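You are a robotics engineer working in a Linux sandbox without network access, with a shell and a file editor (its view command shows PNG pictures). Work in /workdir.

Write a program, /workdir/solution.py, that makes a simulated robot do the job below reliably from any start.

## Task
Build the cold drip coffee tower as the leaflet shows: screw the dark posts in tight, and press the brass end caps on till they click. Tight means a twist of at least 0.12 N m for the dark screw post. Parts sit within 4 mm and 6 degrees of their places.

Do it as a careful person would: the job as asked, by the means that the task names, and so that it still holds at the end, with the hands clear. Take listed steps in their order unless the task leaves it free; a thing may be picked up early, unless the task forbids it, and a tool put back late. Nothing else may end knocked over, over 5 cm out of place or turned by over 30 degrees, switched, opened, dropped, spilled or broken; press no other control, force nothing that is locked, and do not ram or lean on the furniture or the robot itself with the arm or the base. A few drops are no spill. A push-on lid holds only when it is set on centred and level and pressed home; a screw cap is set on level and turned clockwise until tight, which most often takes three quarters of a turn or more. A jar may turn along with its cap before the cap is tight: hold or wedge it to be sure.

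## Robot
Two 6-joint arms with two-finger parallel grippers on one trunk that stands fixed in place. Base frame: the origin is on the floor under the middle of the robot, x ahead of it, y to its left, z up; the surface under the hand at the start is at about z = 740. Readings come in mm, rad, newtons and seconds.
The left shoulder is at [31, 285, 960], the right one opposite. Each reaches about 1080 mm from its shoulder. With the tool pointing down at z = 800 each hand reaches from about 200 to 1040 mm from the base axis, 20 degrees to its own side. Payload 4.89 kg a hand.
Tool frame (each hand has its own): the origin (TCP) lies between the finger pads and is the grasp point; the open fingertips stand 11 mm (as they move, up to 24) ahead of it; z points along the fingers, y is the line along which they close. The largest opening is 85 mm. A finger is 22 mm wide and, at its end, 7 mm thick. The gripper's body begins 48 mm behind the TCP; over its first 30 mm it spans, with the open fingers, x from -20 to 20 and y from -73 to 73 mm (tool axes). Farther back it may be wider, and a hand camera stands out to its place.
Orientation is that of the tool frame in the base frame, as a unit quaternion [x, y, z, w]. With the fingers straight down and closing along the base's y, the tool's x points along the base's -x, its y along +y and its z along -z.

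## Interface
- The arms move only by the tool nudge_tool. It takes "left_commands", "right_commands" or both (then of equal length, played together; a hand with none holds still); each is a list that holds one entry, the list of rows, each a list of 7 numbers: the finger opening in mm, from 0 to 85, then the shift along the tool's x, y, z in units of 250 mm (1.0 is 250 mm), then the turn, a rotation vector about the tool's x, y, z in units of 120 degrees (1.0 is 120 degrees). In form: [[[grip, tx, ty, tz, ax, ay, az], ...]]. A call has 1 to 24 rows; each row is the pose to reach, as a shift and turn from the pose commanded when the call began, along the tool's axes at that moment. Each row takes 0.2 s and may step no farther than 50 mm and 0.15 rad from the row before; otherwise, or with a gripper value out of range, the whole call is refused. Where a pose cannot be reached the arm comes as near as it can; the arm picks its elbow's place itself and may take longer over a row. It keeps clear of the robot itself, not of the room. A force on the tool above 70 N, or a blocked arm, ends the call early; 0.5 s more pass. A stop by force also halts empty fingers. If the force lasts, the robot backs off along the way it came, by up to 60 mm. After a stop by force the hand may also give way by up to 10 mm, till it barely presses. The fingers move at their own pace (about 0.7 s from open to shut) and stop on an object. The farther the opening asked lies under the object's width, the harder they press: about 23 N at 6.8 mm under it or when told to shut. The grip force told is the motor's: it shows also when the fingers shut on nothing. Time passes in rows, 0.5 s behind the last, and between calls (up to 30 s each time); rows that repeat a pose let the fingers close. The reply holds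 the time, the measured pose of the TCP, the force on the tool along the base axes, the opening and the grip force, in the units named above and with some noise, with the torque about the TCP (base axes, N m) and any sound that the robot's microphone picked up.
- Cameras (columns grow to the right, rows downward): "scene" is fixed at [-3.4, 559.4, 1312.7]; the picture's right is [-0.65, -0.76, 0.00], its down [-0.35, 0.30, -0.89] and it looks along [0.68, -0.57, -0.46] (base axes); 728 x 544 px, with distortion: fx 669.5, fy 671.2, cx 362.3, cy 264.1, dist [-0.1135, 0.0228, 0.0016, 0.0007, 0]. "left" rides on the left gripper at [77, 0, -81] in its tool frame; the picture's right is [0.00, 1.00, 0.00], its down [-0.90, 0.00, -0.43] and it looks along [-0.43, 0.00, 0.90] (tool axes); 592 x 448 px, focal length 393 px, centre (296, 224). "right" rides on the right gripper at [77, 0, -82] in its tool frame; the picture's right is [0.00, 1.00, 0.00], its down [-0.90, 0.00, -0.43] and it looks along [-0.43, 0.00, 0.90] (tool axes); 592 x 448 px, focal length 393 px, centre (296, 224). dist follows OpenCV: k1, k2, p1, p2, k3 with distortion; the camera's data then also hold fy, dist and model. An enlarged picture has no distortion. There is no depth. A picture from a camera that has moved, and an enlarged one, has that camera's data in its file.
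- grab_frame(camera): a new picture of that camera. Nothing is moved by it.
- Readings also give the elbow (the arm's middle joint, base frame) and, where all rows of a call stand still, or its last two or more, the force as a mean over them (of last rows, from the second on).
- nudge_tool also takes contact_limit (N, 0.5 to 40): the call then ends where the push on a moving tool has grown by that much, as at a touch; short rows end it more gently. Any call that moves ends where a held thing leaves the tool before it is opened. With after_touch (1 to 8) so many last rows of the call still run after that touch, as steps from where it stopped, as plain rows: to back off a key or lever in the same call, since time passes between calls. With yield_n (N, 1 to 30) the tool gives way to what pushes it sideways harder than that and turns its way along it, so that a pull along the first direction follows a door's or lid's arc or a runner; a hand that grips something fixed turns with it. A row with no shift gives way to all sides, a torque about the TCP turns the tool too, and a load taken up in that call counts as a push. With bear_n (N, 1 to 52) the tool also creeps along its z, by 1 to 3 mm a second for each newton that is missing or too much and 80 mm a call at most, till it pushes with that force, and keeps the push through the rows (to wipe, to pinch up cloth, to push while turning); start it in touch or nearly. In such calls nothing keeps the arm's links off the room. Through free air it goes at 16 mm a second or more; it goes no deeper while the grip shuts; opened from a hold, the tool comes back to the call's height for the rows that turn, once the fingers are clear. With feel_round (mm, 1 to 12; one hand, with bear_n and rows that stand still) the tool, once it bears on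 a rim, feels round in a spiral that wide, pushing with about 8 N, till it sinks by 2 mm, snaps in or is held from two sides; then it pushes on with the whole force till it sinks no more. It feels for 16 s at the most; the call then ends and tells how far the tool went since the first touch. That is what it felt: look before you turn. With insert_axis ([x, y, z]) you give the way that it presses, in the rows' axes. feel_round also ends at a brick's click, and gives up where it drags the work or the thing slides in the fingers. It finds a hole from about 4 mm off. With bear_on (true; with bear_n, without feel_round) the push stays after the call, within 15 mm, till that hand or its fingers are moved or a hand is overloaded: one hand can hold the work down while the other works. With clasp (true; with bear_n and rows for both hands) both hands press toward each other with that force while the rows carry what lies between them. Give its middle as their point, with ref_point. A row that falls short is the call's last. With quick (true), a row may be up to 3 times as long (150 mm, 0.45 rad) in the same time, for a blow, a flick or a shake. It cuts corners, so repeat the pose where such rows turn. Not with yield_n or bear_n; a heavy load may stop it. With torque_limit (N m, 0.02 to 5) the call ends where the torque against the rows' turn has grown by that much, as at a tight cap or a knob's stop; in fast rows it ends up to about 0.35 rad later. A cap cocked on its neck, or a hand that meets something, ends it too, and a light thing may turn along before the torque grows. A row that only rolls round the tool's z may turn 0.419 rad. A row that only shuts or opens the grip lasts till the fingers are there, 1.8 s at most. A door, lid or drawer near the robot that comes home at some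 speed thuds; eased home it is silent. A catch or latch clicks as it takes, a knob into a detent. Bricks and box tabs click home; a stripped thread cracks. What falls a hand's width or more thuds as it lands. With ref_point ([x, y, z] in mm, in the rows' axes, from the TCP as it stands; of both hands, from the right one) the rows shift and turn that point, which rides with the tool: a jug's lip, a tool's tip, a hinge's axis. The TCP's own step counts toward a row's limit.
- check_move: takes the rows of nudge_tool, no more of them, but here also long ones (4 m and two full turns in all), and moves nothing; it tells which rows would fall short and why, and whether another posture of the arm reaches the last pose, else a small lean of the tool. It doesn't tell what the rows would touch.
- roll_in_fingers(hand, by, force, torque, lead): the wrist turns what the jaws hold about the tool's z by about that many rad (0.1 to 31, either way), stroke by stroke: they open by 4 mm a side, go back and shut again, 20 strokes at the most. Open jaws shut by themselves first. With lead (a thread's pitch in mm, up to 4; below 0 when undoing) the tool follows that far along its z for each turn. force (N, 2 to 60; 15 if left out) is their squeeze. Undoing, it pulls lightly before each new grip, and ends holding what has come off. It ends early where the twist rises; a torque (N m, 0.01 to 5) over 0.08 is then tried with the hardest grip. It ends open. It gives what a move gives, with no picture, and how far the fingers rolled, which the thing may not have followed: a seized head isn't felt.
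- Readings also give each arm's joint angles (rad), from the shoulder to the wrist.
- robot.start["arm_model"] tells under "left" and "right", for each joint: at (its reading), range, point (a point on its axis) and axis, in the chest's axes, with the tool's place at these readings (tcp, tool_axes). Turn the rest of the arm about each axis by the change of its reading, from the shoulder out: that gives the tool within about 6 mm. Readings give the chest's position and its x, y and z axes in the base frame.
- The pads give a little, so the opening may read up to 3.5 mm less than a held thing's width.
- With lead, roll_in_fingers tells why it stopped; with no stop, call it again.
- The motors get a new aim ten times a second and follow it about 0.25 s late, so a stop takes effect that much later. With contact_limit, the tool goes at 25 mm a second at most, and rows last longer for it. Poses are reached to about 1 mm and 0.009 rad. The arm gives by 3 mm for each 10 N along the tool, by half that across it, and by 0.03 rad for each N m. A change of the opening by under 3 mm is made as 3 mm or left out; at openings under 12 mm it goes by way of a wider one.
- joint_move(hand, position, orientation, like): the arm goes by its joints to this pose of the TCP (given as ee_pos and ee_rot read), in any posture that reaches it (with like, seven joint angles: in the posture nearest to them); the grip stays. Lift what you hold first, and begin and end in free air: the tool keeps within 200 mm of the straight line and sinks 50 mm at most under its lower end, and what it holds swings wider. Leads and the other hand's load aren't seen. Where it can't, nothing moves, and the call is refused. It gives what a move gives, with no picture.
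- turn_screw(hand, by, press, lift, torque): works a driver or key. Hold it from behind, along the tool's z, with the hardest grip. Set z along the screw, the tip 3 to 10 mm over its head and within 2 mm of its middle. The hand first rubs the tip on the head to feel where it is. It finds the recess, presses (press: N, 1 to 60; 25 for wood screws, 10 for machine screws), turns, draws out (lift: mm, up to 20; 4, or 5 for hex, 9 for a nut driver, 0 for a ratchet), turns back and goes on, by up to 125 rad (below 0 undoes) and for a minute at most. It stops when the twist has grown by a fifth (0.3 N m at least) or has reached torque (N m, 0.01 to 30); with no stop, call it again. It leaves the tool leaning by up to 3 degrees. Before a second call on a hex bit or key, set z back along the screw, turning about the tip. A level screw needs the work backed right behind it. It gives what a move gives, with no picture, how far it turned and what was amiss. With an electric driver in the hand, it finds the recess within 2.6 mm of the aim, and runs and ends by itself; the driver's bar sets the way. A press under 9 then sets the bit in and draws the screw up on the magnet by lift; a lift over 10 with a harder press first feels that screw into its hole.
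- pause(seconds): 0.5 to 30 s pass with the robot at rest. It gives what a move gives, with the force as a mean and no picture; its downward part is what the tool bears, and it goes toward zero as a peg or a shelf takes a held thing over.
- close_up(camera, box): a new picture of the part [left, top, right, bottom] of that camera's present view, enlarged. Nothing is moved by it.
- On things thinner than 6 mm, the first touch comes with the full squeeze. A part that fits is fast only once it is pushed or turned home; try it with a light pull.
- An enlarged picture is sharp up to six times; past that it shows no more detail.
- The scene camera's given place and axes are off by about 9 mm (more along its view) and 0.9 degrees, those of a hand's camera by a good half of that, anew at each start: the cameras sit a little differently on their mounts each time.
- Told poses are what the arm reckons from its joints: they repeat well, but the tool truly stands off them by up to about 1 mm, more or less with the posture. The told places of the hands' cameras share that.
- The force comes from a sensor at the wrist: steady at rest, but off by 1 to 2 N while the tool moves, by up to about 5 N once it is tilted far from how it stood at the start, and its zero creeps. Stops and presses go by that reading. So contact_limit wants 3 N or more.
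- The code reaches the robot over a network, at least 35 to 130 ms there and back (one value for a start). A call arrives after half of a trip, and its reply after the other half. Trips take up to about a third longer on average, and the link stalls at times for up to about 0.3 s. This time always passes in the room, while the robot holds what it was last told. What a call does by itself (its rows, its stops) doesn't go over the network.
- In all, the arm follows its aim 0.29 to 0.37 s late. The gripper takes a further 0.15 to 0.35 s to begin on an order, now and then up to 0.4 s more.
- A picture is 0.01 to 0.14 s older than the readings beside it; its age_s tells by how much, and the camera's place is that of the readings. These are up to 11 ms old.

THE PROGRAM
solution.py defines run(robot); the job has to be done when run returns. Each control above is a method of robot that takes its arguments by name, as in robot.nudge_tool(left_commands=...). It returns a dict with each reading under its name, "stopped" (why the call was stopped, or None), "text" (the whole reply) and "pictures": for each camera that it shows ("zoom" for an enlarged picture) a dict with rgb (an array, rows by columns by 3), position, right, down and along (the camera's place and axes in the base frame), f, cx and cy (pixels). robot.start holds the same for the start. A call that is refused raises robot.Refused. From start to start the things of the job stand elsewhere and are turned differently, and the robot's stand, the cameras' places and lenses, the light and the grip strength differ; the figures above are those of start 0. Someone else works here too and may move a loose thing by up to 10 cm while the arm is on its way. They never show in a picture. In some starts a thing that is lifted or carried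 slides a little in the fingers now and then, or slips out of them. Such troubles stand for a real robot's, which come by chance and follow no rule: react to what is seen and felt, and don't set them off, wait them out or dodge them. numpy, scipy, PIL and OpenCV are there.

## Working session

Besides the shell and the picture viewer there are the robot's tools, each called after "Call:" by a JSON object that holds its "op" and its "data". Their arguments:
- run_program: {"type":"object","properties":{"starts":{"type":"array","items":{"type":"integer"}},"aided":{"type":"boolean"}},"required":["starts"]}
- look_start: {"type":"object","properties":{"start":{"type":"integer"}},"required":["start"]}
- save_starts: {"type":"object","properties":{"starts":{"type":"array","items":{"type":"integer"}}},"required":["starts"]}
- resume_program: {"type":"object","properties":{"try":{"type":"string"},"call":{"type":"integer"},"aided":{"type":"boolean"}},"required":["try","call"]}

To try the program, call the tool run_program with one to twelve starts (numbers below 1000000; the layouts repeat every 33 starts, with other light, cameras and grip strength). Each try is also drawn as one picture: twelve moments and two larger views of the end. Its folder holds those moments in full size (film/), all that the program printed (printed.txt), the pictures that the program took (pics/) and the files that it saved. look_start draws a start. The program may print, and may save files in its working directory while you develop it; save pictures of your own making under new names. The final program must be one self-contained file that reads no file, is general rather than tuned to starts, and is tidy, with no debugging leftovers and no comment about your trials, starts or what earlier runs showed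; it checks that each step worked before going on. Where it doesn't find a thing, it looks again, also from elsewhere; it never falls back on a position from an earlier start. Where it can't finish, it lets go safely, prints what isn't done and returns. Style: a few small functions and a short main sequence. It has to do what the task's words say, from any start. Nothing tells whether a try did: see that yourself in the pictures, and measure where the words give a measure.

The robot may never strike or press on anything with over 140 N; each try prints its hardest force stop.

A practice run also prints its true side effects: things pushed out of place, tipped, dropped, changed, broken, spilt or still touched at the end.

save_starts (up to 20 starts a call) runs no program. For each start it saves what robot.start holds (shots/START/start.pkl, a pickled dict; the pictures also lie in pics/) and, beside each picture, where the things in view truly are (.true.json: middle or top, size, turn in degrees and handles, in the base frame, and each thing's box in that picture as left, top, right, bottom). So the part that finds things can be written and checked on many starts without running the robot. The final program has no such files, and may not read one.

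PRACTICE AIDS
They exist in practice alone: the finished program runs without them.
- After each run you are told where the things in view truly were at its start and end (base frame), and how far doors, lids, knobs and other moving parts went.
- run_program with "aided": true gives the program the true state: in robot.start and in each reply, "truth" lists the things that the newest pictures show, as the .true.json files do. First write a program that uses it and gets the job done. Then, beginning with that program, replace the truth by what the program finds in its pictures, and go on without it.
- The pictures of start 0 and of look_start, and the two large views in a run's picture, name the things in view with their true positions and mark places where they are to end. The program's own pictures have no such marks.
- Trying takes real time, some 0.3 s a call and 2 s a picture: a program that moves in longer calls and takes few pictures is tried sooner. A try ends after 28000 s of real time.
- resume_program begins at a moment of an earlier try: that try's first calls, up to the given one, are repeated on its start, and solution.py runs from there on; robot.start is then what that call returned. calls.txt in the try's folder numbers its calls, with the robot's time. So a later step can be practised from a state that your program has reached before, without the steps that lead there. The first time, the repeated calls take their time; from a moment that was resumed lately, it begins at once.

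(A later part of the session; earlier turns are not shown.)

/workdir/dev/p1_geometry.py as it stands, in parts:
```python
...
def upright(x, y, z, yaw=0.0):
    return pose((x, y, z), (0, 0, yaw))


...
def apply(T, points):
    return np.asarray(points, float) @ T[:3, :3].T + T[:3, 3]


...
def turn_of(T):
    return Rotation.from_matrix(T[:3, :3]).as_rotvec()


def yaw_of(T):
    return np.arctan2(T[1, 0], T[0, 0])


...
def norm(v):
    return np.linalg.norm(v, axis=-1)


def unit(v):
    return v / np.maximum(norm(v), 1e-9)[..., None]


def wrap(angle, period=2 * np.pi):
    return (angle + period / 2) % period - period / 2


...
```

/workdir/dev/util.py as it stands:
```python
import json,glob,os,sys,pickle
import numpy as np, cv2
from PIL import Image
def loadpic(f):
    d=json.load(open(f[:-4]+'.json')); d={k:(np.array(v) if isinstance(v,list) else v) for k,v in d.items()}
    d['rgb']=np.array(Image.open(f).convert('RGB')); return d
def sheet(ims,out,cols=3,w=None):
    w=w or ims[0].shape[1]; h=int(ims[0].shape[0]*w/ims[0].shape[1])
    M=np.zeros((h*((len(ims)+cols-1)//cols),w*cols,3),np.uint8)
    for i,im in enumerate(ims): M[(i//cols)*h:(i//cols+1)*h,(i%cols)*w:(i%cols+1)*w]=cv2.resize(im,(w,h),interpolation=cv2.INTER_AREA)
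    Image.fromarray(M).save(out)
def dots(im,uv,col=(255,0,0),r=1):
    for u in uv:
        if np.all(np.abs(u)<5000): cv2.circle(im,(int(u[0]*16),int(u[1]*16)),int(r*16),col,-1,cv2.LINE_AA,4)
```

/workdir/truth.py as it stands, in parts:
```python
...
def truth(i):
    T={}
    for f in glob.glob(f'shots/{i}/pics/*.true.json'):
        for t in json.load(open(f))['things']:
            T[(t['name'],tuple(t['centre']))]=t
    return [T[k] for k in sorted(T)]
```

View /tmp/a.png

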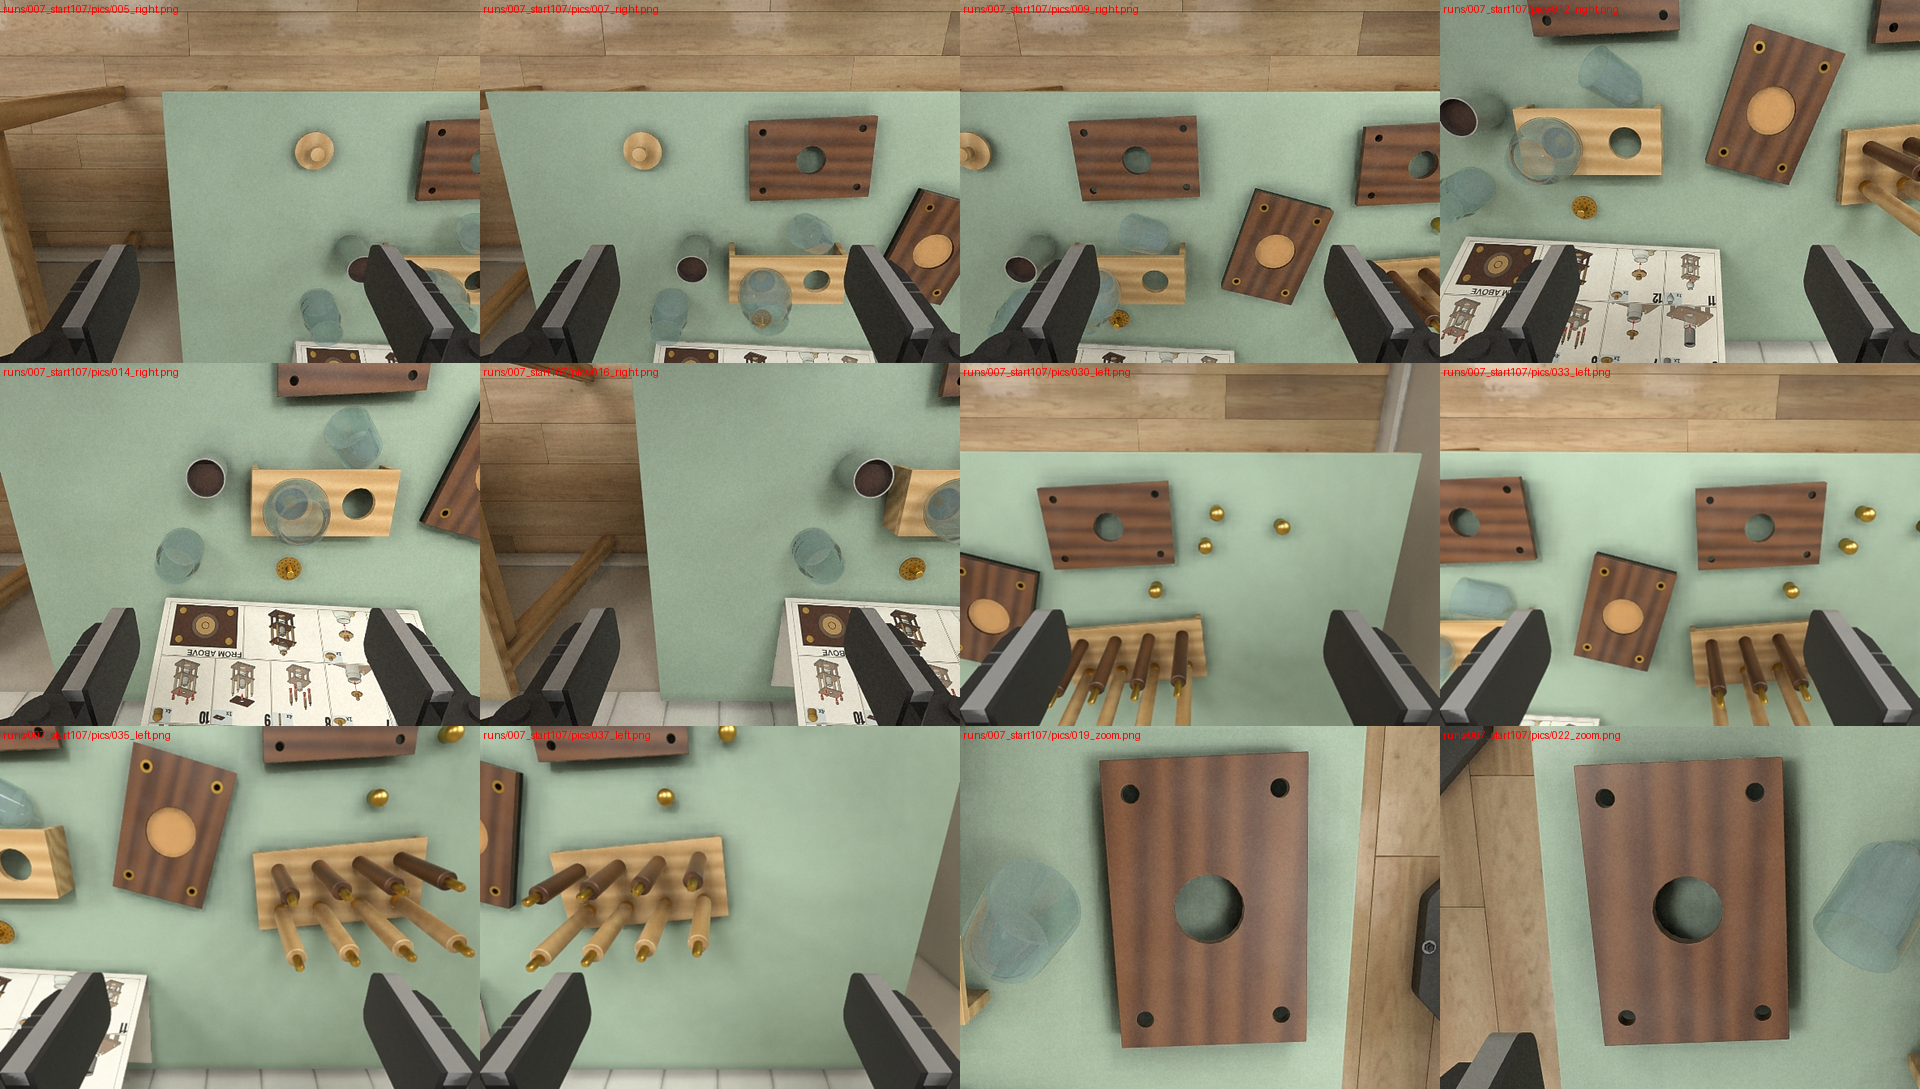

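```bash
cd /workdir; cat > dev/m2.py <<'E'
exec(open('dev/p1_geometry.py').read()); exec(open('dev/util.py').read())
sys.path.insert(0,'.'); from truth import truth
def chroma(rgb):
    L=np.log(cv2.GaussianBlur(rgb.astype(np.float32),(0,0),1.0)+6)
    return np.dstack([L[...,0]-L[...,1],L[...,2]-L[...,1],L[...,1]])
def pix(p,P):
    v=np.array(P)-p['position']; return np.array([p['cx'],p['cy']])+p['f']*np.array([v@p['right'],v@p['down']])/(v@p['along'])
acc={}
for s in range(100,112):
    F=[f for f in sorted(glob.glob(f'runs/007_start{s}/pics/*.png')) if '000_' not in f and 'zoom' not in f]
    T=truth(s%33); out=[]
    for f in F:
        p=loadpic(f); c=chroma(p['rgb']); m=(c[...,0]<-.05)&(c[...,1]<-.04)&(c[...,2]>4.3)
        t=np.median(c[m],0); out.append(t); c=c-t
        acc.setdefault('table',[]).append(c[m][::500])
        for th in T:
            P=np.array(th['centre']); n=th['name']
            if 'plate' in n: P=P+[35,0,5]
            if 'base' in n: P=P+[0,0,8]
            if 'basket' in n: P=P+[0,0,27]
            u=pix(p,P).astype(int)
            if 10<u[0]<580 and 10<u[1]<290: acc.setdefault(n,[]).append(c[u[1]-3:u[1]+4,u[0]-3:u[0]+4].reshape(-1,3))
    out=np.array(out); print(s,out[:6].mean(0).round(2),out[:6].std(0).round(3),out[6:].mean(0).round(2),out[6:].std(0).round(3))
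for n,v in acc.items():
    v=np.vstack(v); print('%-16s'%n,*[np.percentile(v[:,k],[3,25,50,75,97]).round(2) for k in range(3)])
ims=[]
for s,k in((107,3),(100,4),(101,1),(102,4),(109,2),(110,4)):
    F=[f for f in sorted(glob.glob(f'runs/007_start{s}/pics/*.png')) if '000_' not in f and 'zoom' not in f]
    p=loadpic(F[k]); c=chroma(p['rgb']); m=(c[...,0]<-.05)&(c[...,1]<-.04)&(c[...,2]>4.3); c-=np.median(c[m],0)
    ims.append(np.clip(np.dstack([128+c[...,0]*250,128+c[...,2]*60,128+c[...,1]*600]),0,255).astype(np.uint8))
sheet(ims,'/tmp/a.png',3,500)
E
python3 dev/m2.py
```

```text
100 [-0.1  -0.14  5.17] [0.001 0.003 0.073] [-0.07 -0.14  5.21] [0.001 0.003 0.025]
101 [-0.08 -0.15  5.11] [0.001 0.002 0.046] [-0.09 -0.16  5.06] [0.001 0.004 0.054]
102 [-0.22 -0.1   4.93] [0.027 0.031 0.109] [-0.09 -0.17  5.18] [0.001 0.002 0.024]
103 [-0.11 -0.16  5.15] [0.001 0.002 0.042] [-0.09 -0.15  5.14] [0.001 0.003 0.032]
104 [-0.13 -0.15  5.25] [0.001 0.002 0.032] [-0.1  -0.17  5.29] [0.    0.003 0.023]
105 [-0.09 -0.15  5.25] [0.001 0.001 0.04 ] [-0.09 -0.15  5.16] [0.    0.002 0.032]
106 [-0.08 -0.13  5.19] [0.001 0.003 0.045] [-0.1  -0.14  5.12] [0.001 0.002 0.048]
107 [-0.1  -0.15  5.13] [0.001 0.001 0.027] [-0.11 -0.15  5.21] [0.001 0.002 0.028]
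108 [-0.12 -0.13  5.12] [0.001 0.002 0.047] [-0.09 -0.14  4.98] [0.001 0.003 0.052]
109 [-0.09 -0.16  5.16] [0.001 0.002 0.057] [-0.12 -0.13  5.2 ] [0.001 0.002 0.058]
110 [-0.09 -0.16  5.12] [0.001 0.001 0.044] [-0.14 -0.13  5.21] [0.001 0.001 0.065]
111 [-0.11 -0.14  5.24] [0.001 0.001 0.049] [-0.09 -0.14  5.22] [0.001 0.002 0.055]
table            [-0.02 -0.    0.    0.    0.02] [-0.03 -0.01  0.    0.01  0.02] [-0.36 -0.07  0.    0.05  0.15]
coffee basket    [-0.04  0.35  0.36  0.36  0.38] [-0.02 -0.01  0.    0.01  0.22] [-1.16 -1.1  -1.04 -1.   -0.51]
drip screen      [0.07 0.34 0.39 0.45 0.54] [-1.61 -1.09 -0.82 -0.72 -0.47] [-0.91 -0.57 -0.4  -0.25  0.15]
globe lid        [0.   0.29 0.3  0.32 0.34] [-0.3  -0.26 -0.22 -0.19 -0.08] [-0.4  -0.2  -0.06  0.01  0.13]
tower plate      [0.04 0.4  0.42 0.44 0.46] [-0.18 -0.15 -0.12 -0.09  0.11] [-0.82 -0.71 -0.65 -0.58 -0.27]
drip tower base  [0.05 0.37 0.37 0.38 0.38] [-0.3  -0.29 -0.28 -0.28 -0.08] [-0.12 -0.08 -0.05 -0.02  0.17]
brass end cap    [0.13 0.2  0.26 0.32 0.39] [-0.88 -0.74 -0.5  -0.32 -0.14] [-0.59 -0.42 -0.17  0.12  0.28]
dark screw post  [0.29 0.36 0.4  0.43 0.48] [-0.43 -0.26 -0.21 -0.17 -0.1 ] [-1.22 -1.03 -0.9  -0.79 -0.51]
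glass funnel     [-0.39 -0.05 -0.03 -0.02 -0.01] [0.05 0.06 0.07 0.08 0.27] [-0.24 -0.15 -0.09 -0.06  0.03]
pale long post   [0.29 0.31 0.33 0.34 0.37] [-0.32 -0.3  -0.28 -0.26 -0.22] [-0.52 -0.32 -0.23 -0.17 -0.06]
water globe      [-0.34 -0.04 -0.01  0.03  0.23] [-0.21  0.07  0.09  0.1   0.3 ] [-0.42 -0.29 -0.17 -0.09  0.06]
coffee carafe    [-0.42 -0.04 -0.01 -0.01  0.  ] [0.02 0.03 0.04 0.06 0.25] [-0.28 -0.21 -0.18 -0.14  0.32]
```

View /tmp/a.png

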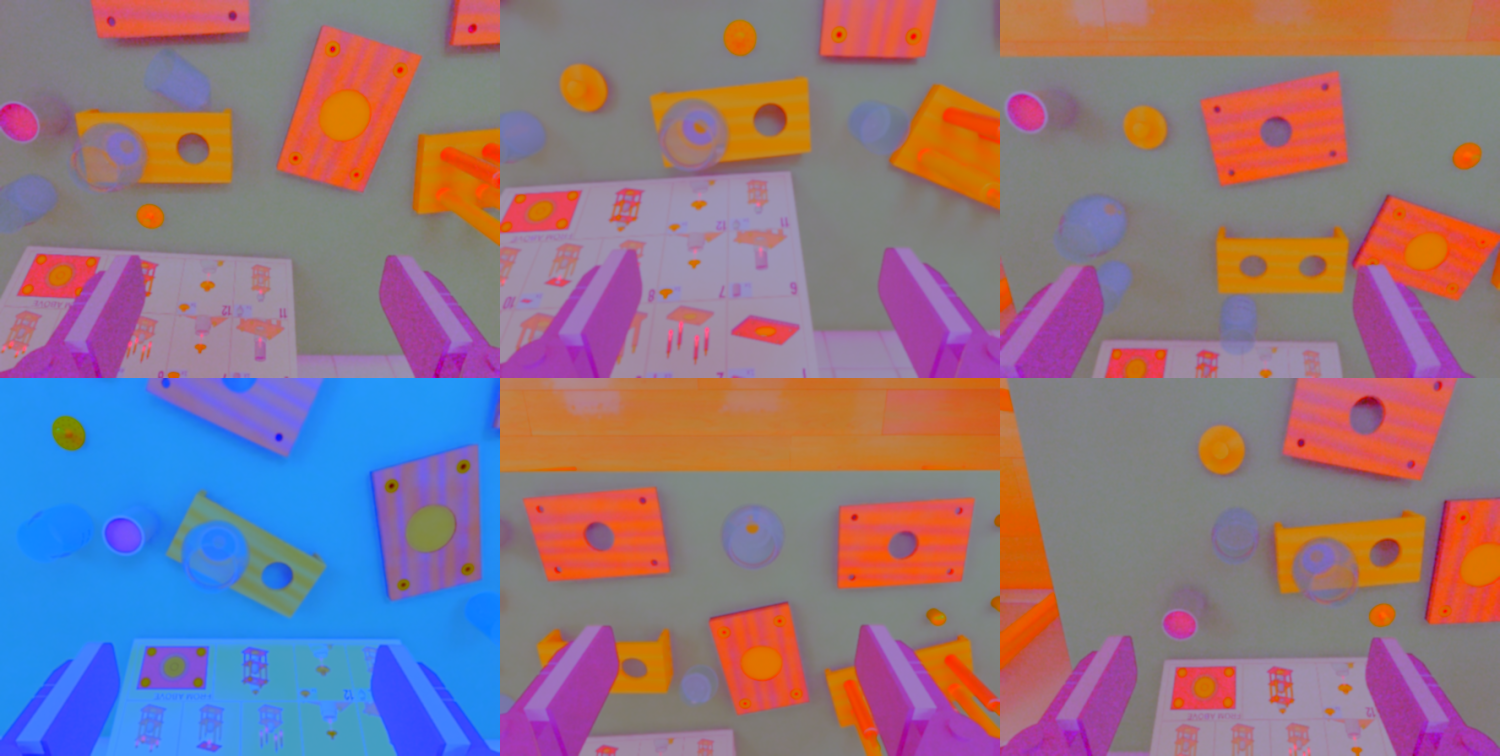

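```bash
cd /workdir; cat > dev/p2_kinds.py <<'E'

# ---------------------------------------------------------------- the kit

def ring(x, y, z, radius, count):
    """Points on a level circle and their tangents."""
    a = (np.arange(count) + 0.5) * 2 * np.pi / count
    return np.c_[x + radius * np.cos(a), y + radius * np.sin(a), z + 0 * a], np.c_[-np.sin(a), np.cos(a), 0 * a]


def stack(curves):
    return np.vstack([c[0] for c in curves]), np.vstack([c[1] for c in curves])


class Round:
    """A turned part, given by (radius, height) pairs from its foot to its top."""

    def __init__(self, name, colour, profile, width, grip, rests=((0, 0),), rims=()):
        self.name, self.colour, self.rests, self.rims = name, colour, rests, rims
        self.width, self.grip = width, grip
        self.r, self.z = np.array(profile, float).T
        self.height, self.radius = self.z[-1], self.r.max()
        self.middle = UP * self.height / 2
        self.size = np.hypot(self.radius, self.height / 2)
        self.levels = np.unique(np.r_[self.z[1:] - 0.02, self.z[:-1] + 0.02, np.arange(0.5, self.height, 1.5)])

    def radius_at(self, z):
        return np.interp(z, self.z + 1e-6 * np.arange(len(self.z)), self.r, left=0, right=0)

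    def gap(self, points):
        """Distance from points in the part's frame to the part."""
        r, z = np.hypot(points[..., 0], points[..., 1]), points[..., 2]
        best = np.full(r.shape, np.inf)
        for r0, z0, r1, z1 in zip(np.r_[0, self.r], np.r_[0, self.z], np.r_[self.r, 0], np.r_[self.z, self.height]):
            t = np.clip(((r - r0) * (r1 - r0) + (z - z0) * (z1 - z0)) / ((r1 - r0) ** 2 + (z1 - z0) ** 2), 0, 1)
            best = np.minimum(best, np.hypot(r - r0 - t * (r1 - r0), z - z0 - t * (z1 - z0)))
        return np.where(r < self.radius_at(z), -best, best)

    def balls(self):
        """Balls (x, y, z, radius) that trace the part's skin."""
        heights = np.linspace(2, self.height - 2, int(self.height / 9) + 2)
        points = np.vstack([ring(0, 0, z, max(self.radius_at(z) - 2, 0), 10)[0] for z in heights])
        return np.c_[points, np.full(len(points), 2.0)]

    def cuts(self, points, eye):
        """For the sight lines to these points: whether the part lies before the point, and anywhere on the line."""
        way = points - eye
        t = (self.levels - eye[2]) / np.where(abs(way[:, 2:]) < 1e-6, 1e-6, way[:, 2:])
        t = np.c_[t, -(way[:, :2] @ eye[:2]) / np.maximum(norm(way[:, :2]) ** 2, 1e-9)]
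        on = eye + t[..., None] * way[:, None]
        hit = norm(on[..., :2]) < self.radius_at(on[..., 2]) - 0.25
        return (hit & (t < 1)).any(1), hit.any(1)

    def edges(self, eye):
        """The edges seen from eye: points, tangents, and which of them belong to the outline."""
        curves = [ring(0, 0, z, r, int(12 + 1.3 * r)) for r, z in [*zip(self.r, self.z), *self.rims]]
        away, bearing = max(norm(eye[:2]), 1e-6), np.arctan2(eye[1], eye[0])
        for r0, z0, r1, z1 in zip(self.r, self.z, self.r[1:], self.z[1:]):
            cosine = (r0 + (r1 - r0) * (eye[2] - z0) / (z1 - z0)) / away if z1 - z0 > 1 else 2
            for a in bearing + np.arccos(cosine) * np.array([-1, 1]) if abs(cosine) < 1 else ():
                ends = np.array([[r * np.cos(a), r * np.sin(a), z] for r, z in ((r0, z0), (r1, z1))])
                count = int((z1 - z0) / 4) + 1
                t = (np.arange(count)[:, None] + 0.5) / count
                curves.append((ends[0] + t * (ends[1] - ends[0]), np.tile(unit(ends[1] - ends[0]), (count, 1))))
        points, tangents = stack(curves)
        hidden, inner = self.cuts(points, eye)
        seen = ~inner | (points[:, 2] > self.height - 0.5) if self.colour == 'glass' else ~hidden
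        return points[seen], tangents[seen], ~inner[seen]


class Slab:
    """A board with round holes (x, y, radius) in its top."""

    def __init__(self, name, colour, box, holes=(), through=0):
        self.name, self.colour, self.holes, self.through = name, colour, holes, through
        self.half, self.height = np.array(box) / 2, box[2]
        self.middle = UP * self.height / 2
        self.size = norm(self.half)

    def gap(self, points):
        q = abs(points - self.middle) - self.half
        gap = norm(np.maximum(q, 0)) + np.minimum(q.max(-1), 0)
        return np.maximum(gap, self.through - norm(points[..., :2])) if self.through else gap

    def border(self, z, inset=0.0, count=14):
        a, b = self.half[:2] - inset
        corners = np.array([[a, b, z], [-a, b, z], [-a, -b, z], [a, -b, z]])
        t = (np.arange(count)[:, None] + 0.5) / count
        return stack([(p + t * (q - p), np.tile(unit(q - p), (count, 1))) for p, q in zip(corners, np.roll(corners, -1, 0))])

    def balls(self):
        points = np.vstack([self.border(self.height / 2, inset, 10)[0] for inset in (5, 19, 33)])
        return np.c_[points, np.full(len(points), self.height / 2)]

    def edges(self, eye):
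        rim = self.border(self.height)
        points, tangents = stack([rim] + [ring(x, y, self.height, r, int(10 + 0.7 * r)) for x, y, r in self.holes])
        return points, tangents, np.arange(len(points)) < len(rim[0])


CORNERS = np.array([[72, 45], [-72, 45], [-72, -45], [72, -45]], float)
RACK_ROWS = {'dark': -30.0, 'pale': 30.0}
RACK_SLOTS = (-84.0, -28.0, 28.0, 84.0)

BASE = Slab('base', 'dark', (190, 130, 20), [(0, 0, 33.3)] + [(x, y, r) for x, y in CORNERS for r in (4.2, 7.5)])
PLATE = Slab('plate', 'dark', (184, 124, 10), [(0, 0, 21.9)] + [(x, y, 5.6) for x, y in CORNERS], through=22)
RACK = Slab('rack', 'pale', (224, 110, 20))
STAND = Slab('stand', 'pale', (180, 74, 42), [(-42, 0, 22), (42, 0, 22)])
LEAFLET = Slab('leaflet', 'white', (250, 340, 4))

DARK_POST = Round('dark post', 'dark', [(4, 0), (4, 8), (11, 8), (11, 112), (4.9, 112), (4.9, 134), (3, 138)], 22, 96)
PALE_POST = Round('pale post', 'pale', [(11, 0), (11, 131), (4.9, 131), (4.9, 153), (3, 157)], 22, 115)
CARAFE = Round('carafe', 'glass', [(32, 0), (32, 46), (26, 64), (27, 76)], 54, 70)
FUNNEL = Round('funnel', 'glass', [(4, 0), (4, 6), (20, 16), (21, 26), (28, 26), (28, 86)], 56, 70)
BASKET = Round('basket', 'steel', [(24, 0), (24, 70)], 48, 62, rims=[(22, 70)])
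SCREEN = Round('screen', 'brass', [(20, 0), (20, 3), (6, 3), (6, 23)], 12, 16)
CAP = Round('cap', 'brass', [(11.5, 0), (11.5, 15), (9, 21), (3, 25)], 23, 10)
GLOBE = Round('globe', 'glass', [(7, 0), (7, 20), (21, 32), (21, 42), (32, 50), (41, 78), (35, 104), (27, 114), (27, 126)], 54, 120)
LID = Round('lid', 'pale', [(22, 0), (22, 8), (29, 8), (29, 14), (8.5, 14), (8.5, 25), (11.5, 28), (10.5, 35)], 22, 28)


class Thing:
    """Something on the table: its kind and where it was last seen."""

    def __init__(self, kind, where):
        self.kind, self.pose, self.fitted = kind, where, False

    @property
    def middle(self):
        return apply(self.pose, self.kind.middle)

E
cat > dev/p3_vision.py <<'E'

# ---------------------------------------------------------------- pictures

def ramp(x, low, high):
    return np.clip((x - low) / (high - low), 0, 1)


def chroma(rgb):
    """Per pixel: log of red over green, of blue over green, and of green."""
    red, green, blue = np.log(cv2.GaussianBlur(rgb.astype(np.float32), (0, 0), 1.2) + 6).transpose(2, 0, 1)
    return np.dstack([red - green, blue - green, green])


def table_tint(views):
    """The table's colour as one camera sees it: the commonest among the greener pixels."""
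    c = np.vstack([v.chroma[::4, ::4].reshape(-1, 3) for v in views])
    c = c[(c[:, 2] > np.percentile(c[:, 2], 25))]
    c = c[c[:, 0] + 0.3 * c[:, 1] < np.percentile(c[:, 0] + 0.3 * c[:, 1], 45)]
    tint = np.median(c, 0)
    return np.median(c[norm(c[:, :2] - tint[:2]) < 0.04], 0)


COLOURS = {
    'table': lambda u, v, l: ramp(np.hypot(u, v), 0.055, 0.03),
    'glass': lambda u, v, l: ramp(v - u, 0.02, 0.05) * ramp(u, 0.09, 0.05) * ramp(l, -0.9, -0.6),
    'dark': lambda u, v, l: ramp(u, 0.22, 0.32) * ramp(l, -0.3, -0.48) * ramp(v, -0.5, -0.38),
    'pale': lambda u, v, l: ramp(u, 0.17, 0.26) * ramp(l, -0.65, -0.45) * ramp(v, -0.5, -0.38) * ramp(v, -0.1, -0.17),
    'brass': lambda u, v, l: ramp(v, -0.3, -0.45),
    'coffee': lambda u, v, l: ramp(u, 0.18, 0.28) * ramp(v, -0.1, -0.05) * ramp(l, -0.6, -0.8),
    'white': lambda u, v, l: ramp(u, 0.06, 0.1) * ramp(u, 0.3, 0.22) * ramp(v, -0.04, 0.0) * ramp(l, -0.4, -0.2),
}


class View:
    """One picture of a hand's camera."""

    def __init__(self, hand, picture):
        self.hand, self.rgb, self.f = hand, picture['rgb'], picture['f']
        self.centre = np.array([picture['cx'], picture['cy']]) - 0.5
        axes = np.c_[picture['right'], picture['down'], picture['along']]
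        self.told = pose(picture['position'], Rotation.from_matrix(axes).as_rotvec())
        self.tool, self.width = hand.pose, hand.width
        self.chroma = chroma(self.rgb)
        smooth = cv2.GaussianBlur(self.rgb.astype(np.float32), (0, 0), 1.0)
        self.smooth = 2 * smooth - smooth.mean(2, keepdims=True)
        self.maps = {}

    @property
    def pose(self):
        return self.told @ self.hand.mount_error

    def project(self, points):
        """Pixels of points given in the camera's frame."""
        return self.centre + self.f * points[..., :2] / np.maximum(points[..., 2:], 1.0)

    def pixels(self, points):
        return self.project(apply(inv(self.pose), points))

    def clear(self):
        """1 where the picture is not covered by the hand's own fingers."""
        if 'clear' not in self.maps:
            mask = np.ones(self.rgb.shape[:2], np.float32)
            y, tip = self.width / 2, finger_tip(self.width)
            for side in (-1, 1):
                for xs, ys, zs in (((-12, 12), (y - 1, y + 14), (tip + 1, -40)), ((-19, 19), (y - 2, y + 34), (tip - 34, -60))):
                    box = np.array([[a, side * b, c] for a in xs for b in ys for c in zs])
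                    corners = np.clip(self.pixels(apply(self.tool, box)), -9000, 9000).astype(np.int32)
                    cv2.fillConvexPoly(mask, cv2.convexHull(corners), 0)
            self.maps['clear'] = mask
        return self.maps['clear']

    def colour(self, name):
        """How much each pixel looks like that material, from 0 to 1."""
        if name not in self.maps:
            u, v, l = (self.chroma - self.hand.table_tint).transpose(2, 0, 1)
            table = l[np.hypot(u, v) < 0.03]
            l = l - (np.percentile(table, 60) if table.size > 3000 else 0)
            self.maps[name] = COLOURS[name](u, v, l).astype(np.float32)
        return self.maps[name]


def sample(image, pixels):
    pixels = np.clip(pixels, -9000, 9000).astype(np.float32)
    return cv2.remap(image, pixels[..., 0], pixels[..., 1], cv2.INTER_LINEAR)


# ---------------------------------------------------------------- fitting a part's edges to pictures

class Edges:
    """A part's edges in one picture, and what the picture shows across each of them."""

    def __init__(self, kind, where, view, keep=None):
        self.view, self.kind = view, kind
        seen_from = inv(view.pose) @ where
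        points, tangents, outline = kind.edges(inv(seen_from)[:3, 3])
        at = view.project(apply(seen_from, points))
        size = np.array(view.rgb.shape[1::-1])
        ok = (at > 4).all(1) & (at < size - 5).all(1) & (sample(view.clear(), at[None])[0] > 0.5)
        ok &= keep(points) if keep else True
        self.points, self.at, self.outline = points[ok], at[ok], outline[ok]
        self.along = unit(view.project(apply(seen_from, self.points + 0.1 * tangents[ok])) - self.at)
        self.normal = self.along[:, ::-1] * [1, -1]
        inside = view.project(apply(seen_from, self.points * [0, 0, 0.96] + 0.04 * kind.middle))
        self.normal *= np.where(((self.at - inside) * self.normal).sum(1) < 0, -1, 1)[:, None]
        self.scale = view.f / max(apply(seen_from, kind.middle)[2], 1.0)

    def shift(self, seen_from):
        """How far each edge moves across itself, in pixels, with the part at this pose in the camera's frame."""
        return ((self.view.project(apply(seen_from, self.points)) - self.at) * self.normal).sum(1)

    def across(self, image, offsets):
        line = self.at[:, None] + offsets[:, None] * self.normal[:, None]
        return sum(sample(image, line + k * self.along[:, None]) for k in (-1.5, 0, 1.5)) / 3

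    def steps(self, offsets):
        """The strength of the picture's edge at each offset."""
        return norm(self.across(self.view.smooth, offsets + 1) - self.across(self.view.smooth, offsets - 1))

    def nearest(self, window):
        """The offset of the best edge within the window, and whether there is one."""
        offsets = np.arange(-window - 1, window + 1.1, 0.5)
        g = self.steps(offsets)
        peaks = (g[:, 1:-1] >= g[:, 2:]) & (g[:, 1:-1] >= g[:, :-2])
        i = 1 + np.argmax(peaks * np.sqrt(g[:, 1:-1]) * np.exp(-(offsets[1:-1] / window) ** 2), 1)
        a, b, c = (g[np.arange(len(i)), i + k] for k in (-1, 0, 1))
        return offsets[i] + 0.5 * np.clip((a - c) / (2 * (a - 2 * b + c) - 1e-6), -0.5, 0.5), (b > 3.5) & (b >= np.maximum(a, c))

    def evidence(self, offsets, by_colour):
        """From 0 to 1, how well the picture agrees with each edge lying at each offset."""
        if not by_colour:
            g = self.steps(offsets)
            return g / (g + 12)
        colour, depth = self.view.colour(self.kind.colour), 2.5 * self.scale
        return (self.across(colour, offsets - depth) - self.across(colour, offsets + depth)) * self.outline[:, None]


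def edges_in(kind, where, views, keep=None):
    return [e for e in (Edges(kind, where, v, keep) for v in views) if len(e.points) > 8]


def displaced(kind, where, motion):
    """The pose after a shift and a turn about the part's middle, both along the base axes."""
    middle = apply(where, kind.middle)
    return pose(middle + motion[:3], motion[3:]) @ pose(-middle) @ where


def slopes(edges, where, freedom):
    """How far each edge moves for each of the motions in freedom."""
    seen = inv(edges.view.pose)
    return np.stack([edges.shift(seen @ displaced(edges.kind, where, 0.01 * m)) * 100 for m in freedom], 1)


def scan(kind, where, views, freedom, by_colour=False, keep=None, count=15):
    """Tries every mix of the motions in freedom; gives the pose that agrees best with the pictures, and its score."""
    freedom = np.array(freedom, float)
    mixes = np.stack(np.meshgrid(*[np.linspace(-1, 1, count)] * len(freedom)), -1).reshape(-1, len(freedom))
    total, points = np.zeros(len(mixes)), 0
    for e in edges_in(kind, where, views, keep):
        slope = slopes(e, where, freedom)
        span = int(min(abs(slope).sum(1).max(), 250)) + 2
        evidence = e.evidence(np.arange(-span, span + 1.0), by_colour)
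        evidence = ndimage.maximum_filter1d(evidence, 1 + 2 * int(np.median(norm(slope)) / count), 1)
        index = np.clip(np.rint(mixes @ slope.T).astype(int) + span, 0, 2 * span)
        total += evidence[np.arange(len(slope)), index].sum(1)
        points += e.outline.sum() if by_colour else len(slope)
    score = total / (points + 10) - 0.01 * norm(mixes) ** 2
    return displaced(kind, where, mixes[np.argmax(score)] @ freedom), score.max()


def robust_step(slope, miss, so_far, trust, softness):
    """The least-squares step that ignores stray edges and, weakly, keeps each unknown near its first guess."""
    step = np.zeros(slope.shape[1])
    for _ in range(6):
        weight = 1 / (1 + ((miss - slope @ step) / softness) ** 2)
        step = np.linalg.solve(slope.T * weight @ slope + trust * np.eye(len(step)), slope.T * weight @ miss - trust * so_far)
    return step


def refine(kind, where, views, freedom, keep=None):
    """Moves the part onto the nearest edges; gives its pose and the share of its edges that the pictures show."""
    freedom = np.array(freedom, float)
    start, mix, share = where, np.zeros(len(freedom)), 0.0
    for window in (6, 4, 3, 2):
        edges = edges_in(kind, where, views, keep)
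        if not edges:
            break
        miss, found = (np.concatenate(x) for x in zip(*[e.nearest(window) for e in edges]))
        slope = np.vstack([slopes(e, where, freedom) for e in edges])
        step = robust_step(slope[found], miss[found], mix, 10.0, window / 3)
        mix += step
        where = displaced(kind, start, mix @ freedom)
        share = np.mean(found & (abs(miss - slope @ step) < 1.5))
    return where, share


def sliding(reach, rise=0.0, turn=0.0):
    """The motions left to a thing that rests on something level."""
    motions = np.diag([reach, reach, rise, 0, 0, turn])[[0, 1, 5, 2]]
    return motions[norm(motions) > 0]


def calibrate(hand, views, things):
    """Finds how the hand's camera truly sits on its mount, from boards seen in several pictures."""
    mount, sizes = np.zeros(6), np.array([8, 8, 8, DEG, DEG, DEG])
    poses, freedom = [t.pose for t in things], sliding(30, 0.5, 10 * DEG)
    rises = np.zeros((len(things), len(freedom)))
    for window in (0, 0, 6, 4, 3, 2, 2):
        rows, misses = [], []
        for k, thing in enumerate(things):
            for e in edges_in(thing.kind, poses[k], views):
                if window:
                    miss, found = e.nearest(window)
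                else:
                    best = scan(thing.kind, poses[k], [e.view], sliding(12, 20))[0]
                    miss, found = e.shift(inv(e.view.pose) @ best), np.full(len(e.at), len(e.at) > 100)
                row = np.zeros((len(miss), 6 + rises.size))
                for j, m in enumerate(np.diag(sizes) / 100):
                    row[:, j] = 100 * e.shift(inv(e.view.told @ pose(*np.split(mount * sizes + m, 2))) @ poses[k])
                row[:, 6 + 4 * k:10 + 4 * k] = slopes(e, poses[k], freedom)
                rows.append(row[found])
                misses.append(miss[found])
        rows, misses = np.vstack(rows), np.concatenate(misses)
        step = robust_step(rows, misses, np.r_[mount, rises.ravel()], 10.0, (window or 9) / 3)
        mount, rises = mount + step[:6], rises + step[6:].reshape(rises.shape)
        poses = [displaced(t.kind, t.pose, r @ freedom) for t, r in zip(things, rises)]
        hand.mount_error = pose(*np.split(mount * sizes, 2))
        for view in views:
            view.maps.pop('clear', None)
    return poses, np.median(abs(misses - rows @ step))

E
cat > dev/t_cal.py <<'E'
for m in ('p1_geometry','p2_kinds','p3_vision','util'): exec(open(f'dev/{m}.py').read())
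sys.path.insert(0,'.'); from truth import truth
import time
def finger_tip(width): return 11+57.15*(np.sqrt(1-(0.641-(85-width)/114.3)**2)-0.7675)
MOUNT=np.eye(4); MOUNT[:3,:3]=Rotation.from_matrix(np.c_[[0,1,0],[-.9028,0,-.43],[-.43,0,.9028]]).as_matrix(); MOUNT[:3,3]=[77,0,-81]
class H:
    def __init__(s): s.mount_error=np.eye(4); s.width=85; s.pose=None
def views_of(run):
    F=[f for f in sorted(glob.glob(f'{run}/pics/*.png')) if '000_' not in f]
    out=[]
    for fs in (F[:10],F[10:]):
        h=H(); V=[View(h,loadpic(f)) for f in fs]
        for v in V: v.tool=v.told@inv(MOUNT)
        h.table_tint=table_tint(V[:-4]); out.append((h,V))
    return out
if __name__=='__main__':
  for s in range(100,112):
    T=truth(s%33)
    for h,V in views_of(f'runs/007_start{s}'):
        th=[Thing(BASE if 'base' in t['name'] else PLATE,upright(t['centre'][0]+3,t['centre'][1]-2,t['foot_top_z'][0],(t['yaw']+1)*DEG)) for t in T if 'base' in t['name'] or 'plate' in t['name']]
        t0=time.time(); P,r=calibrate(h,V,th)
        print(s,h.table_tint.round(2),h.mount_error[:3,3].round(1),(turn_of(h.mount_error)/DEG).round(2),'res %.2f'%r,*[np.r_[p[:3,3]-t.pose[:3,3]+[3,-2,0],wrap(yaw_of(p)-yaw_of(t.pose))/DEG+1].round(1) for p,t in zip(P,th)],'%.1fs'%(time.time()-t0))
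E
python3 dev/t_cal.py
```

```text
100 [-0.1  -0.15  5.19] [-3.   0.9 -0.3] [-0.13 -0.16  0.43] res 0.44 [-0.8 -2.  -0.   0.2] [-1.5 -1.5 -0.1  0.2] [-1.4 -2.2 -0.   0.1] 0.4s
100 [-0.08 -0.14  5.19] [-4.   0.6 -0.4] [-0.24 -0.2  -0.  ] res 0.38 [ 0.9 -1.1  0.1  0.1] [ 3. -2.  0.  1.] [ 0.6 -1.2 -0.5 -0.1] 0.3s
101 [-0.09 -0.15  5.12] [ 7.8 -3.1  5.8] [-0.1  -0.12  0.08] res 0.36 [-0.1 -0.2 -0.  -0.4] [ 0.  -0.3  0.1  0.2] [-0.3 -0.9 -0.   0.3] 0.3s
101 [-0.09 -0.17  5.02] [ 6.5  0.3 -5.8] [-0.16 -0.13  0.57] res 0.28 [ 2.3  0.7  0.1 -0.4] [ 2.1  0.7 -0.   0.1] [ 2.1  0.3 -0.2  0.3] 0.3s
102 [-0.55  0.08  5.29] [ 1.  -2.5  6. ] [ 0.49  0.22 -0.56] res 0.35 [-0.6  0.2  0.1  0. ] [-1.5  0.3  0.  -0. ] [-1.2  0.1  0.  -0. ] 0.4s
102 [-0.09 -0.17  5.15] [-0.8 -0.9  7. ] [-0.28  0.31 -0.24] res 0.28 [-0.4 -1.2  0.1  0. ] [-1.4 -0.7 -0.  -0. ] [ 3. -2.  0.  1.] 0.3s
103 [-0.11 -0.16  5.15] [ 0.6 -1.1 -3.5] [0.35 0.55 0.3 ] res 0.28 [-1.  -0.7  0.1 -0. ] [-0.5 -0.2 -0.   0. ] [-1.  -0.7  0.  -0. ] 0.3s
103 [-0.09 -0.16  5.1 ] [ 2.9 -0.4  7. ] [-0.08  0.05  0.01] res 0.31 [-0.6 -1.7 -0.  -0.2] [ 0.1 -1.  -0.3  0. ] [-0.7 -1.5  0.   0.2] 0.2s
104 [-0.13 -0.16  5.25] [-2.6 -4.6 11.1] [-0.15  0.05 -0.04] res 0.31 [-1.1 -0.7  0.1 -0.3] [-0.7 -0.2  0.1  0.3] [ 4.5 -0.1 -0.  -0.6] 0.4s
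104 [-0.1  -0.17  5.28] [ 2.5  2.7 -7.8] [ 0.1  -0.11 -0.08] res 0.28 [ 1.  -1.4  0.1 -0.3] [ 0.7 -1.2  0.   0.1] [ 1.  -0.8 -0.2 -0.5] 0.3s
105 [-0.09 -0.15  5.25] [ 5.3  3.4 -1.3] [0.4  0.03 0.4 ] res 0.40 [-0.3  0.4  0.1  0.3] [-0.2  1.  -0.  -0.3] [ 0.1  0.7 -0.1  0.5] 0.4s
105 [-0.09 -0.15  5.17] [-0.4  1.3 -0.1] [ 0.27 -0.32  0.04] res 0.36 [-0.3  1.6 -0.   0.2] [-0.   2.2 -0.1 -0.5] [ 0.2  1.6 -0.   0.5] 0.3s
106 [-0.08 -0.13  5.2 ] [-0.3  0.2 -6. ] [0.42 0.09 0.19] res 0.37 [ 0.4  0.6  0.2 -0.2] [-0.5  0.5 -0.  -0.1] [ 0.3 -0.4  0.2  0.6] 0.4s
106 [-0.1  -0.14  5.09] [ 6.3 -3.7  3.4] [-0.19 -0.11 -0.12] res 0.27 [ 1.7  0.1  0.1 -0.4] [ 1.1  0.3 -0.  -0.1] [ 0.7 -1.3  0.   0.1] 0.3s
107 [-0.11 -0.15  5.15] [-3.7 -1.  -1.1] [ 0.02 -0.2  -0.1 ] res 0.26 [-0.2  0.5  0.   0.3] [ 0.1 -0.1  0.1  0.4] [0.1 0.8 0.  0.1] 0.4s
107 [-0.11 -0.15  5.2 ] [ 0.3  1.6 11.2] [ 0.22  0.31 -0.21] res 0.30 [-0.7  2.   0.1  0.4] [-0.   1.2  0.   0.5] [-0.1  2.  -0.2  0.2] 0.3s
108 [-0.12 -0.13  5.1 ] [ 1.8 -0.4 -4.1] [-0.04  0.03 -0.39] res 0.38 [ 0.1 -0.9 -0.   0.1] [-0.3 -0.4  0.  -0. ] [-0.5 -0.7 -0.2  0.5] 0.3s
108 [-0.1  -0.15  4.96] [ 3.3 -3.6 -0.7] [-0.09  0.07 -0.15] res 0.42 [1.5 1.6 0.  0.2] [ 0.6  0.9 -0.6  0.2] [1.1 1.3 0.  0.5] 0.3s
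109 [-0.09 -0.16  5.13] [ 5.1  2.1 -0.5] [0.05 0.02 0.04] res 0.30 [-1.5  1.   0.   0. ] [-1.2  1.1  0.  -0.4] [-1.6  1.7 -0.   0.6] 0.4s
109 [-0.13 -0.14  5.17] [1.2 1.1 2.7] [ 0.01  0.13 -0.31] res 0.25 [-1.5 -1.7  0.1 -0.1] [-1.6 -1.1 -0.  -0.7] [-1.3 -0.4  0.   0.4] 0.3s
110 [-0.1  -0.17  5.11] [-1.8 -2.4 -5. ] [ 0.25  0.33 -0.47] res 0.31 [ 0.1 -0.7  0.  -0.1] [-0.5 -0.2  0.1  0.2] [-0.1 -0.2 -0.   0.4] 0.4s
110 [-0.15 -0.13  5.18] [ 0.1 -1.2 -5.5] [-0.35 -0.26 -0.17] res 0.34 [-2.4 -0.9  0.1 -0.1] [-2.9 -0.1 -0.   0.2] [-2.  -0.8 -0.3  0.4] 0.3s
111 [-0.11 -0.14  5.25] [ 1.   0.2 -4.7] [-0.   -0.51 -0.22] res 0.27 [0.4 0.4 0.2 0.1] [ 0.2  0.1  0.1 -0.2] [-0.3 -0.  -0.  -0.3] 0.4s
111 [-0.09 -0.15  5.22] [ 2.8 -1.9  1.1] [ 0.07 -0.18  0.46] res 0.29 [ 2.3 -0.4  0.1  0. ] [ 2.  -1.   0.  -0.4] [ 2.  -0.7 -0.  -0.3] 0.3s
```

```bash
cd /workdir; ls; ls dev runs; wc -l dev/*.py
```

```text
dev
mont.py
pics
runs
shots
solution.py
start0
truth.py
dev:
lib0.py
m1.py
m2.py
p1_geometry.py
p2_kinds.py
p3_vision.py
t_cal.py
util.py

runs:
001_start0
004_start3
005_start4
006_start5
007_start100
007_start101
007_start102
007_start103
007_start104
007_start105
007_start106
007_start107
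007_start108
007_start109
007_start110
007_start111
   39 dev/lib0.py
   46 dev/m1.py
   31 dev/m2.py
   74 dev/p1_geometry.py
  130 dev/p2_kinds.py
  230 dev/p3_vision.py
   22 dev/t_cal.py
   14 dev/util.py
  586 total
```

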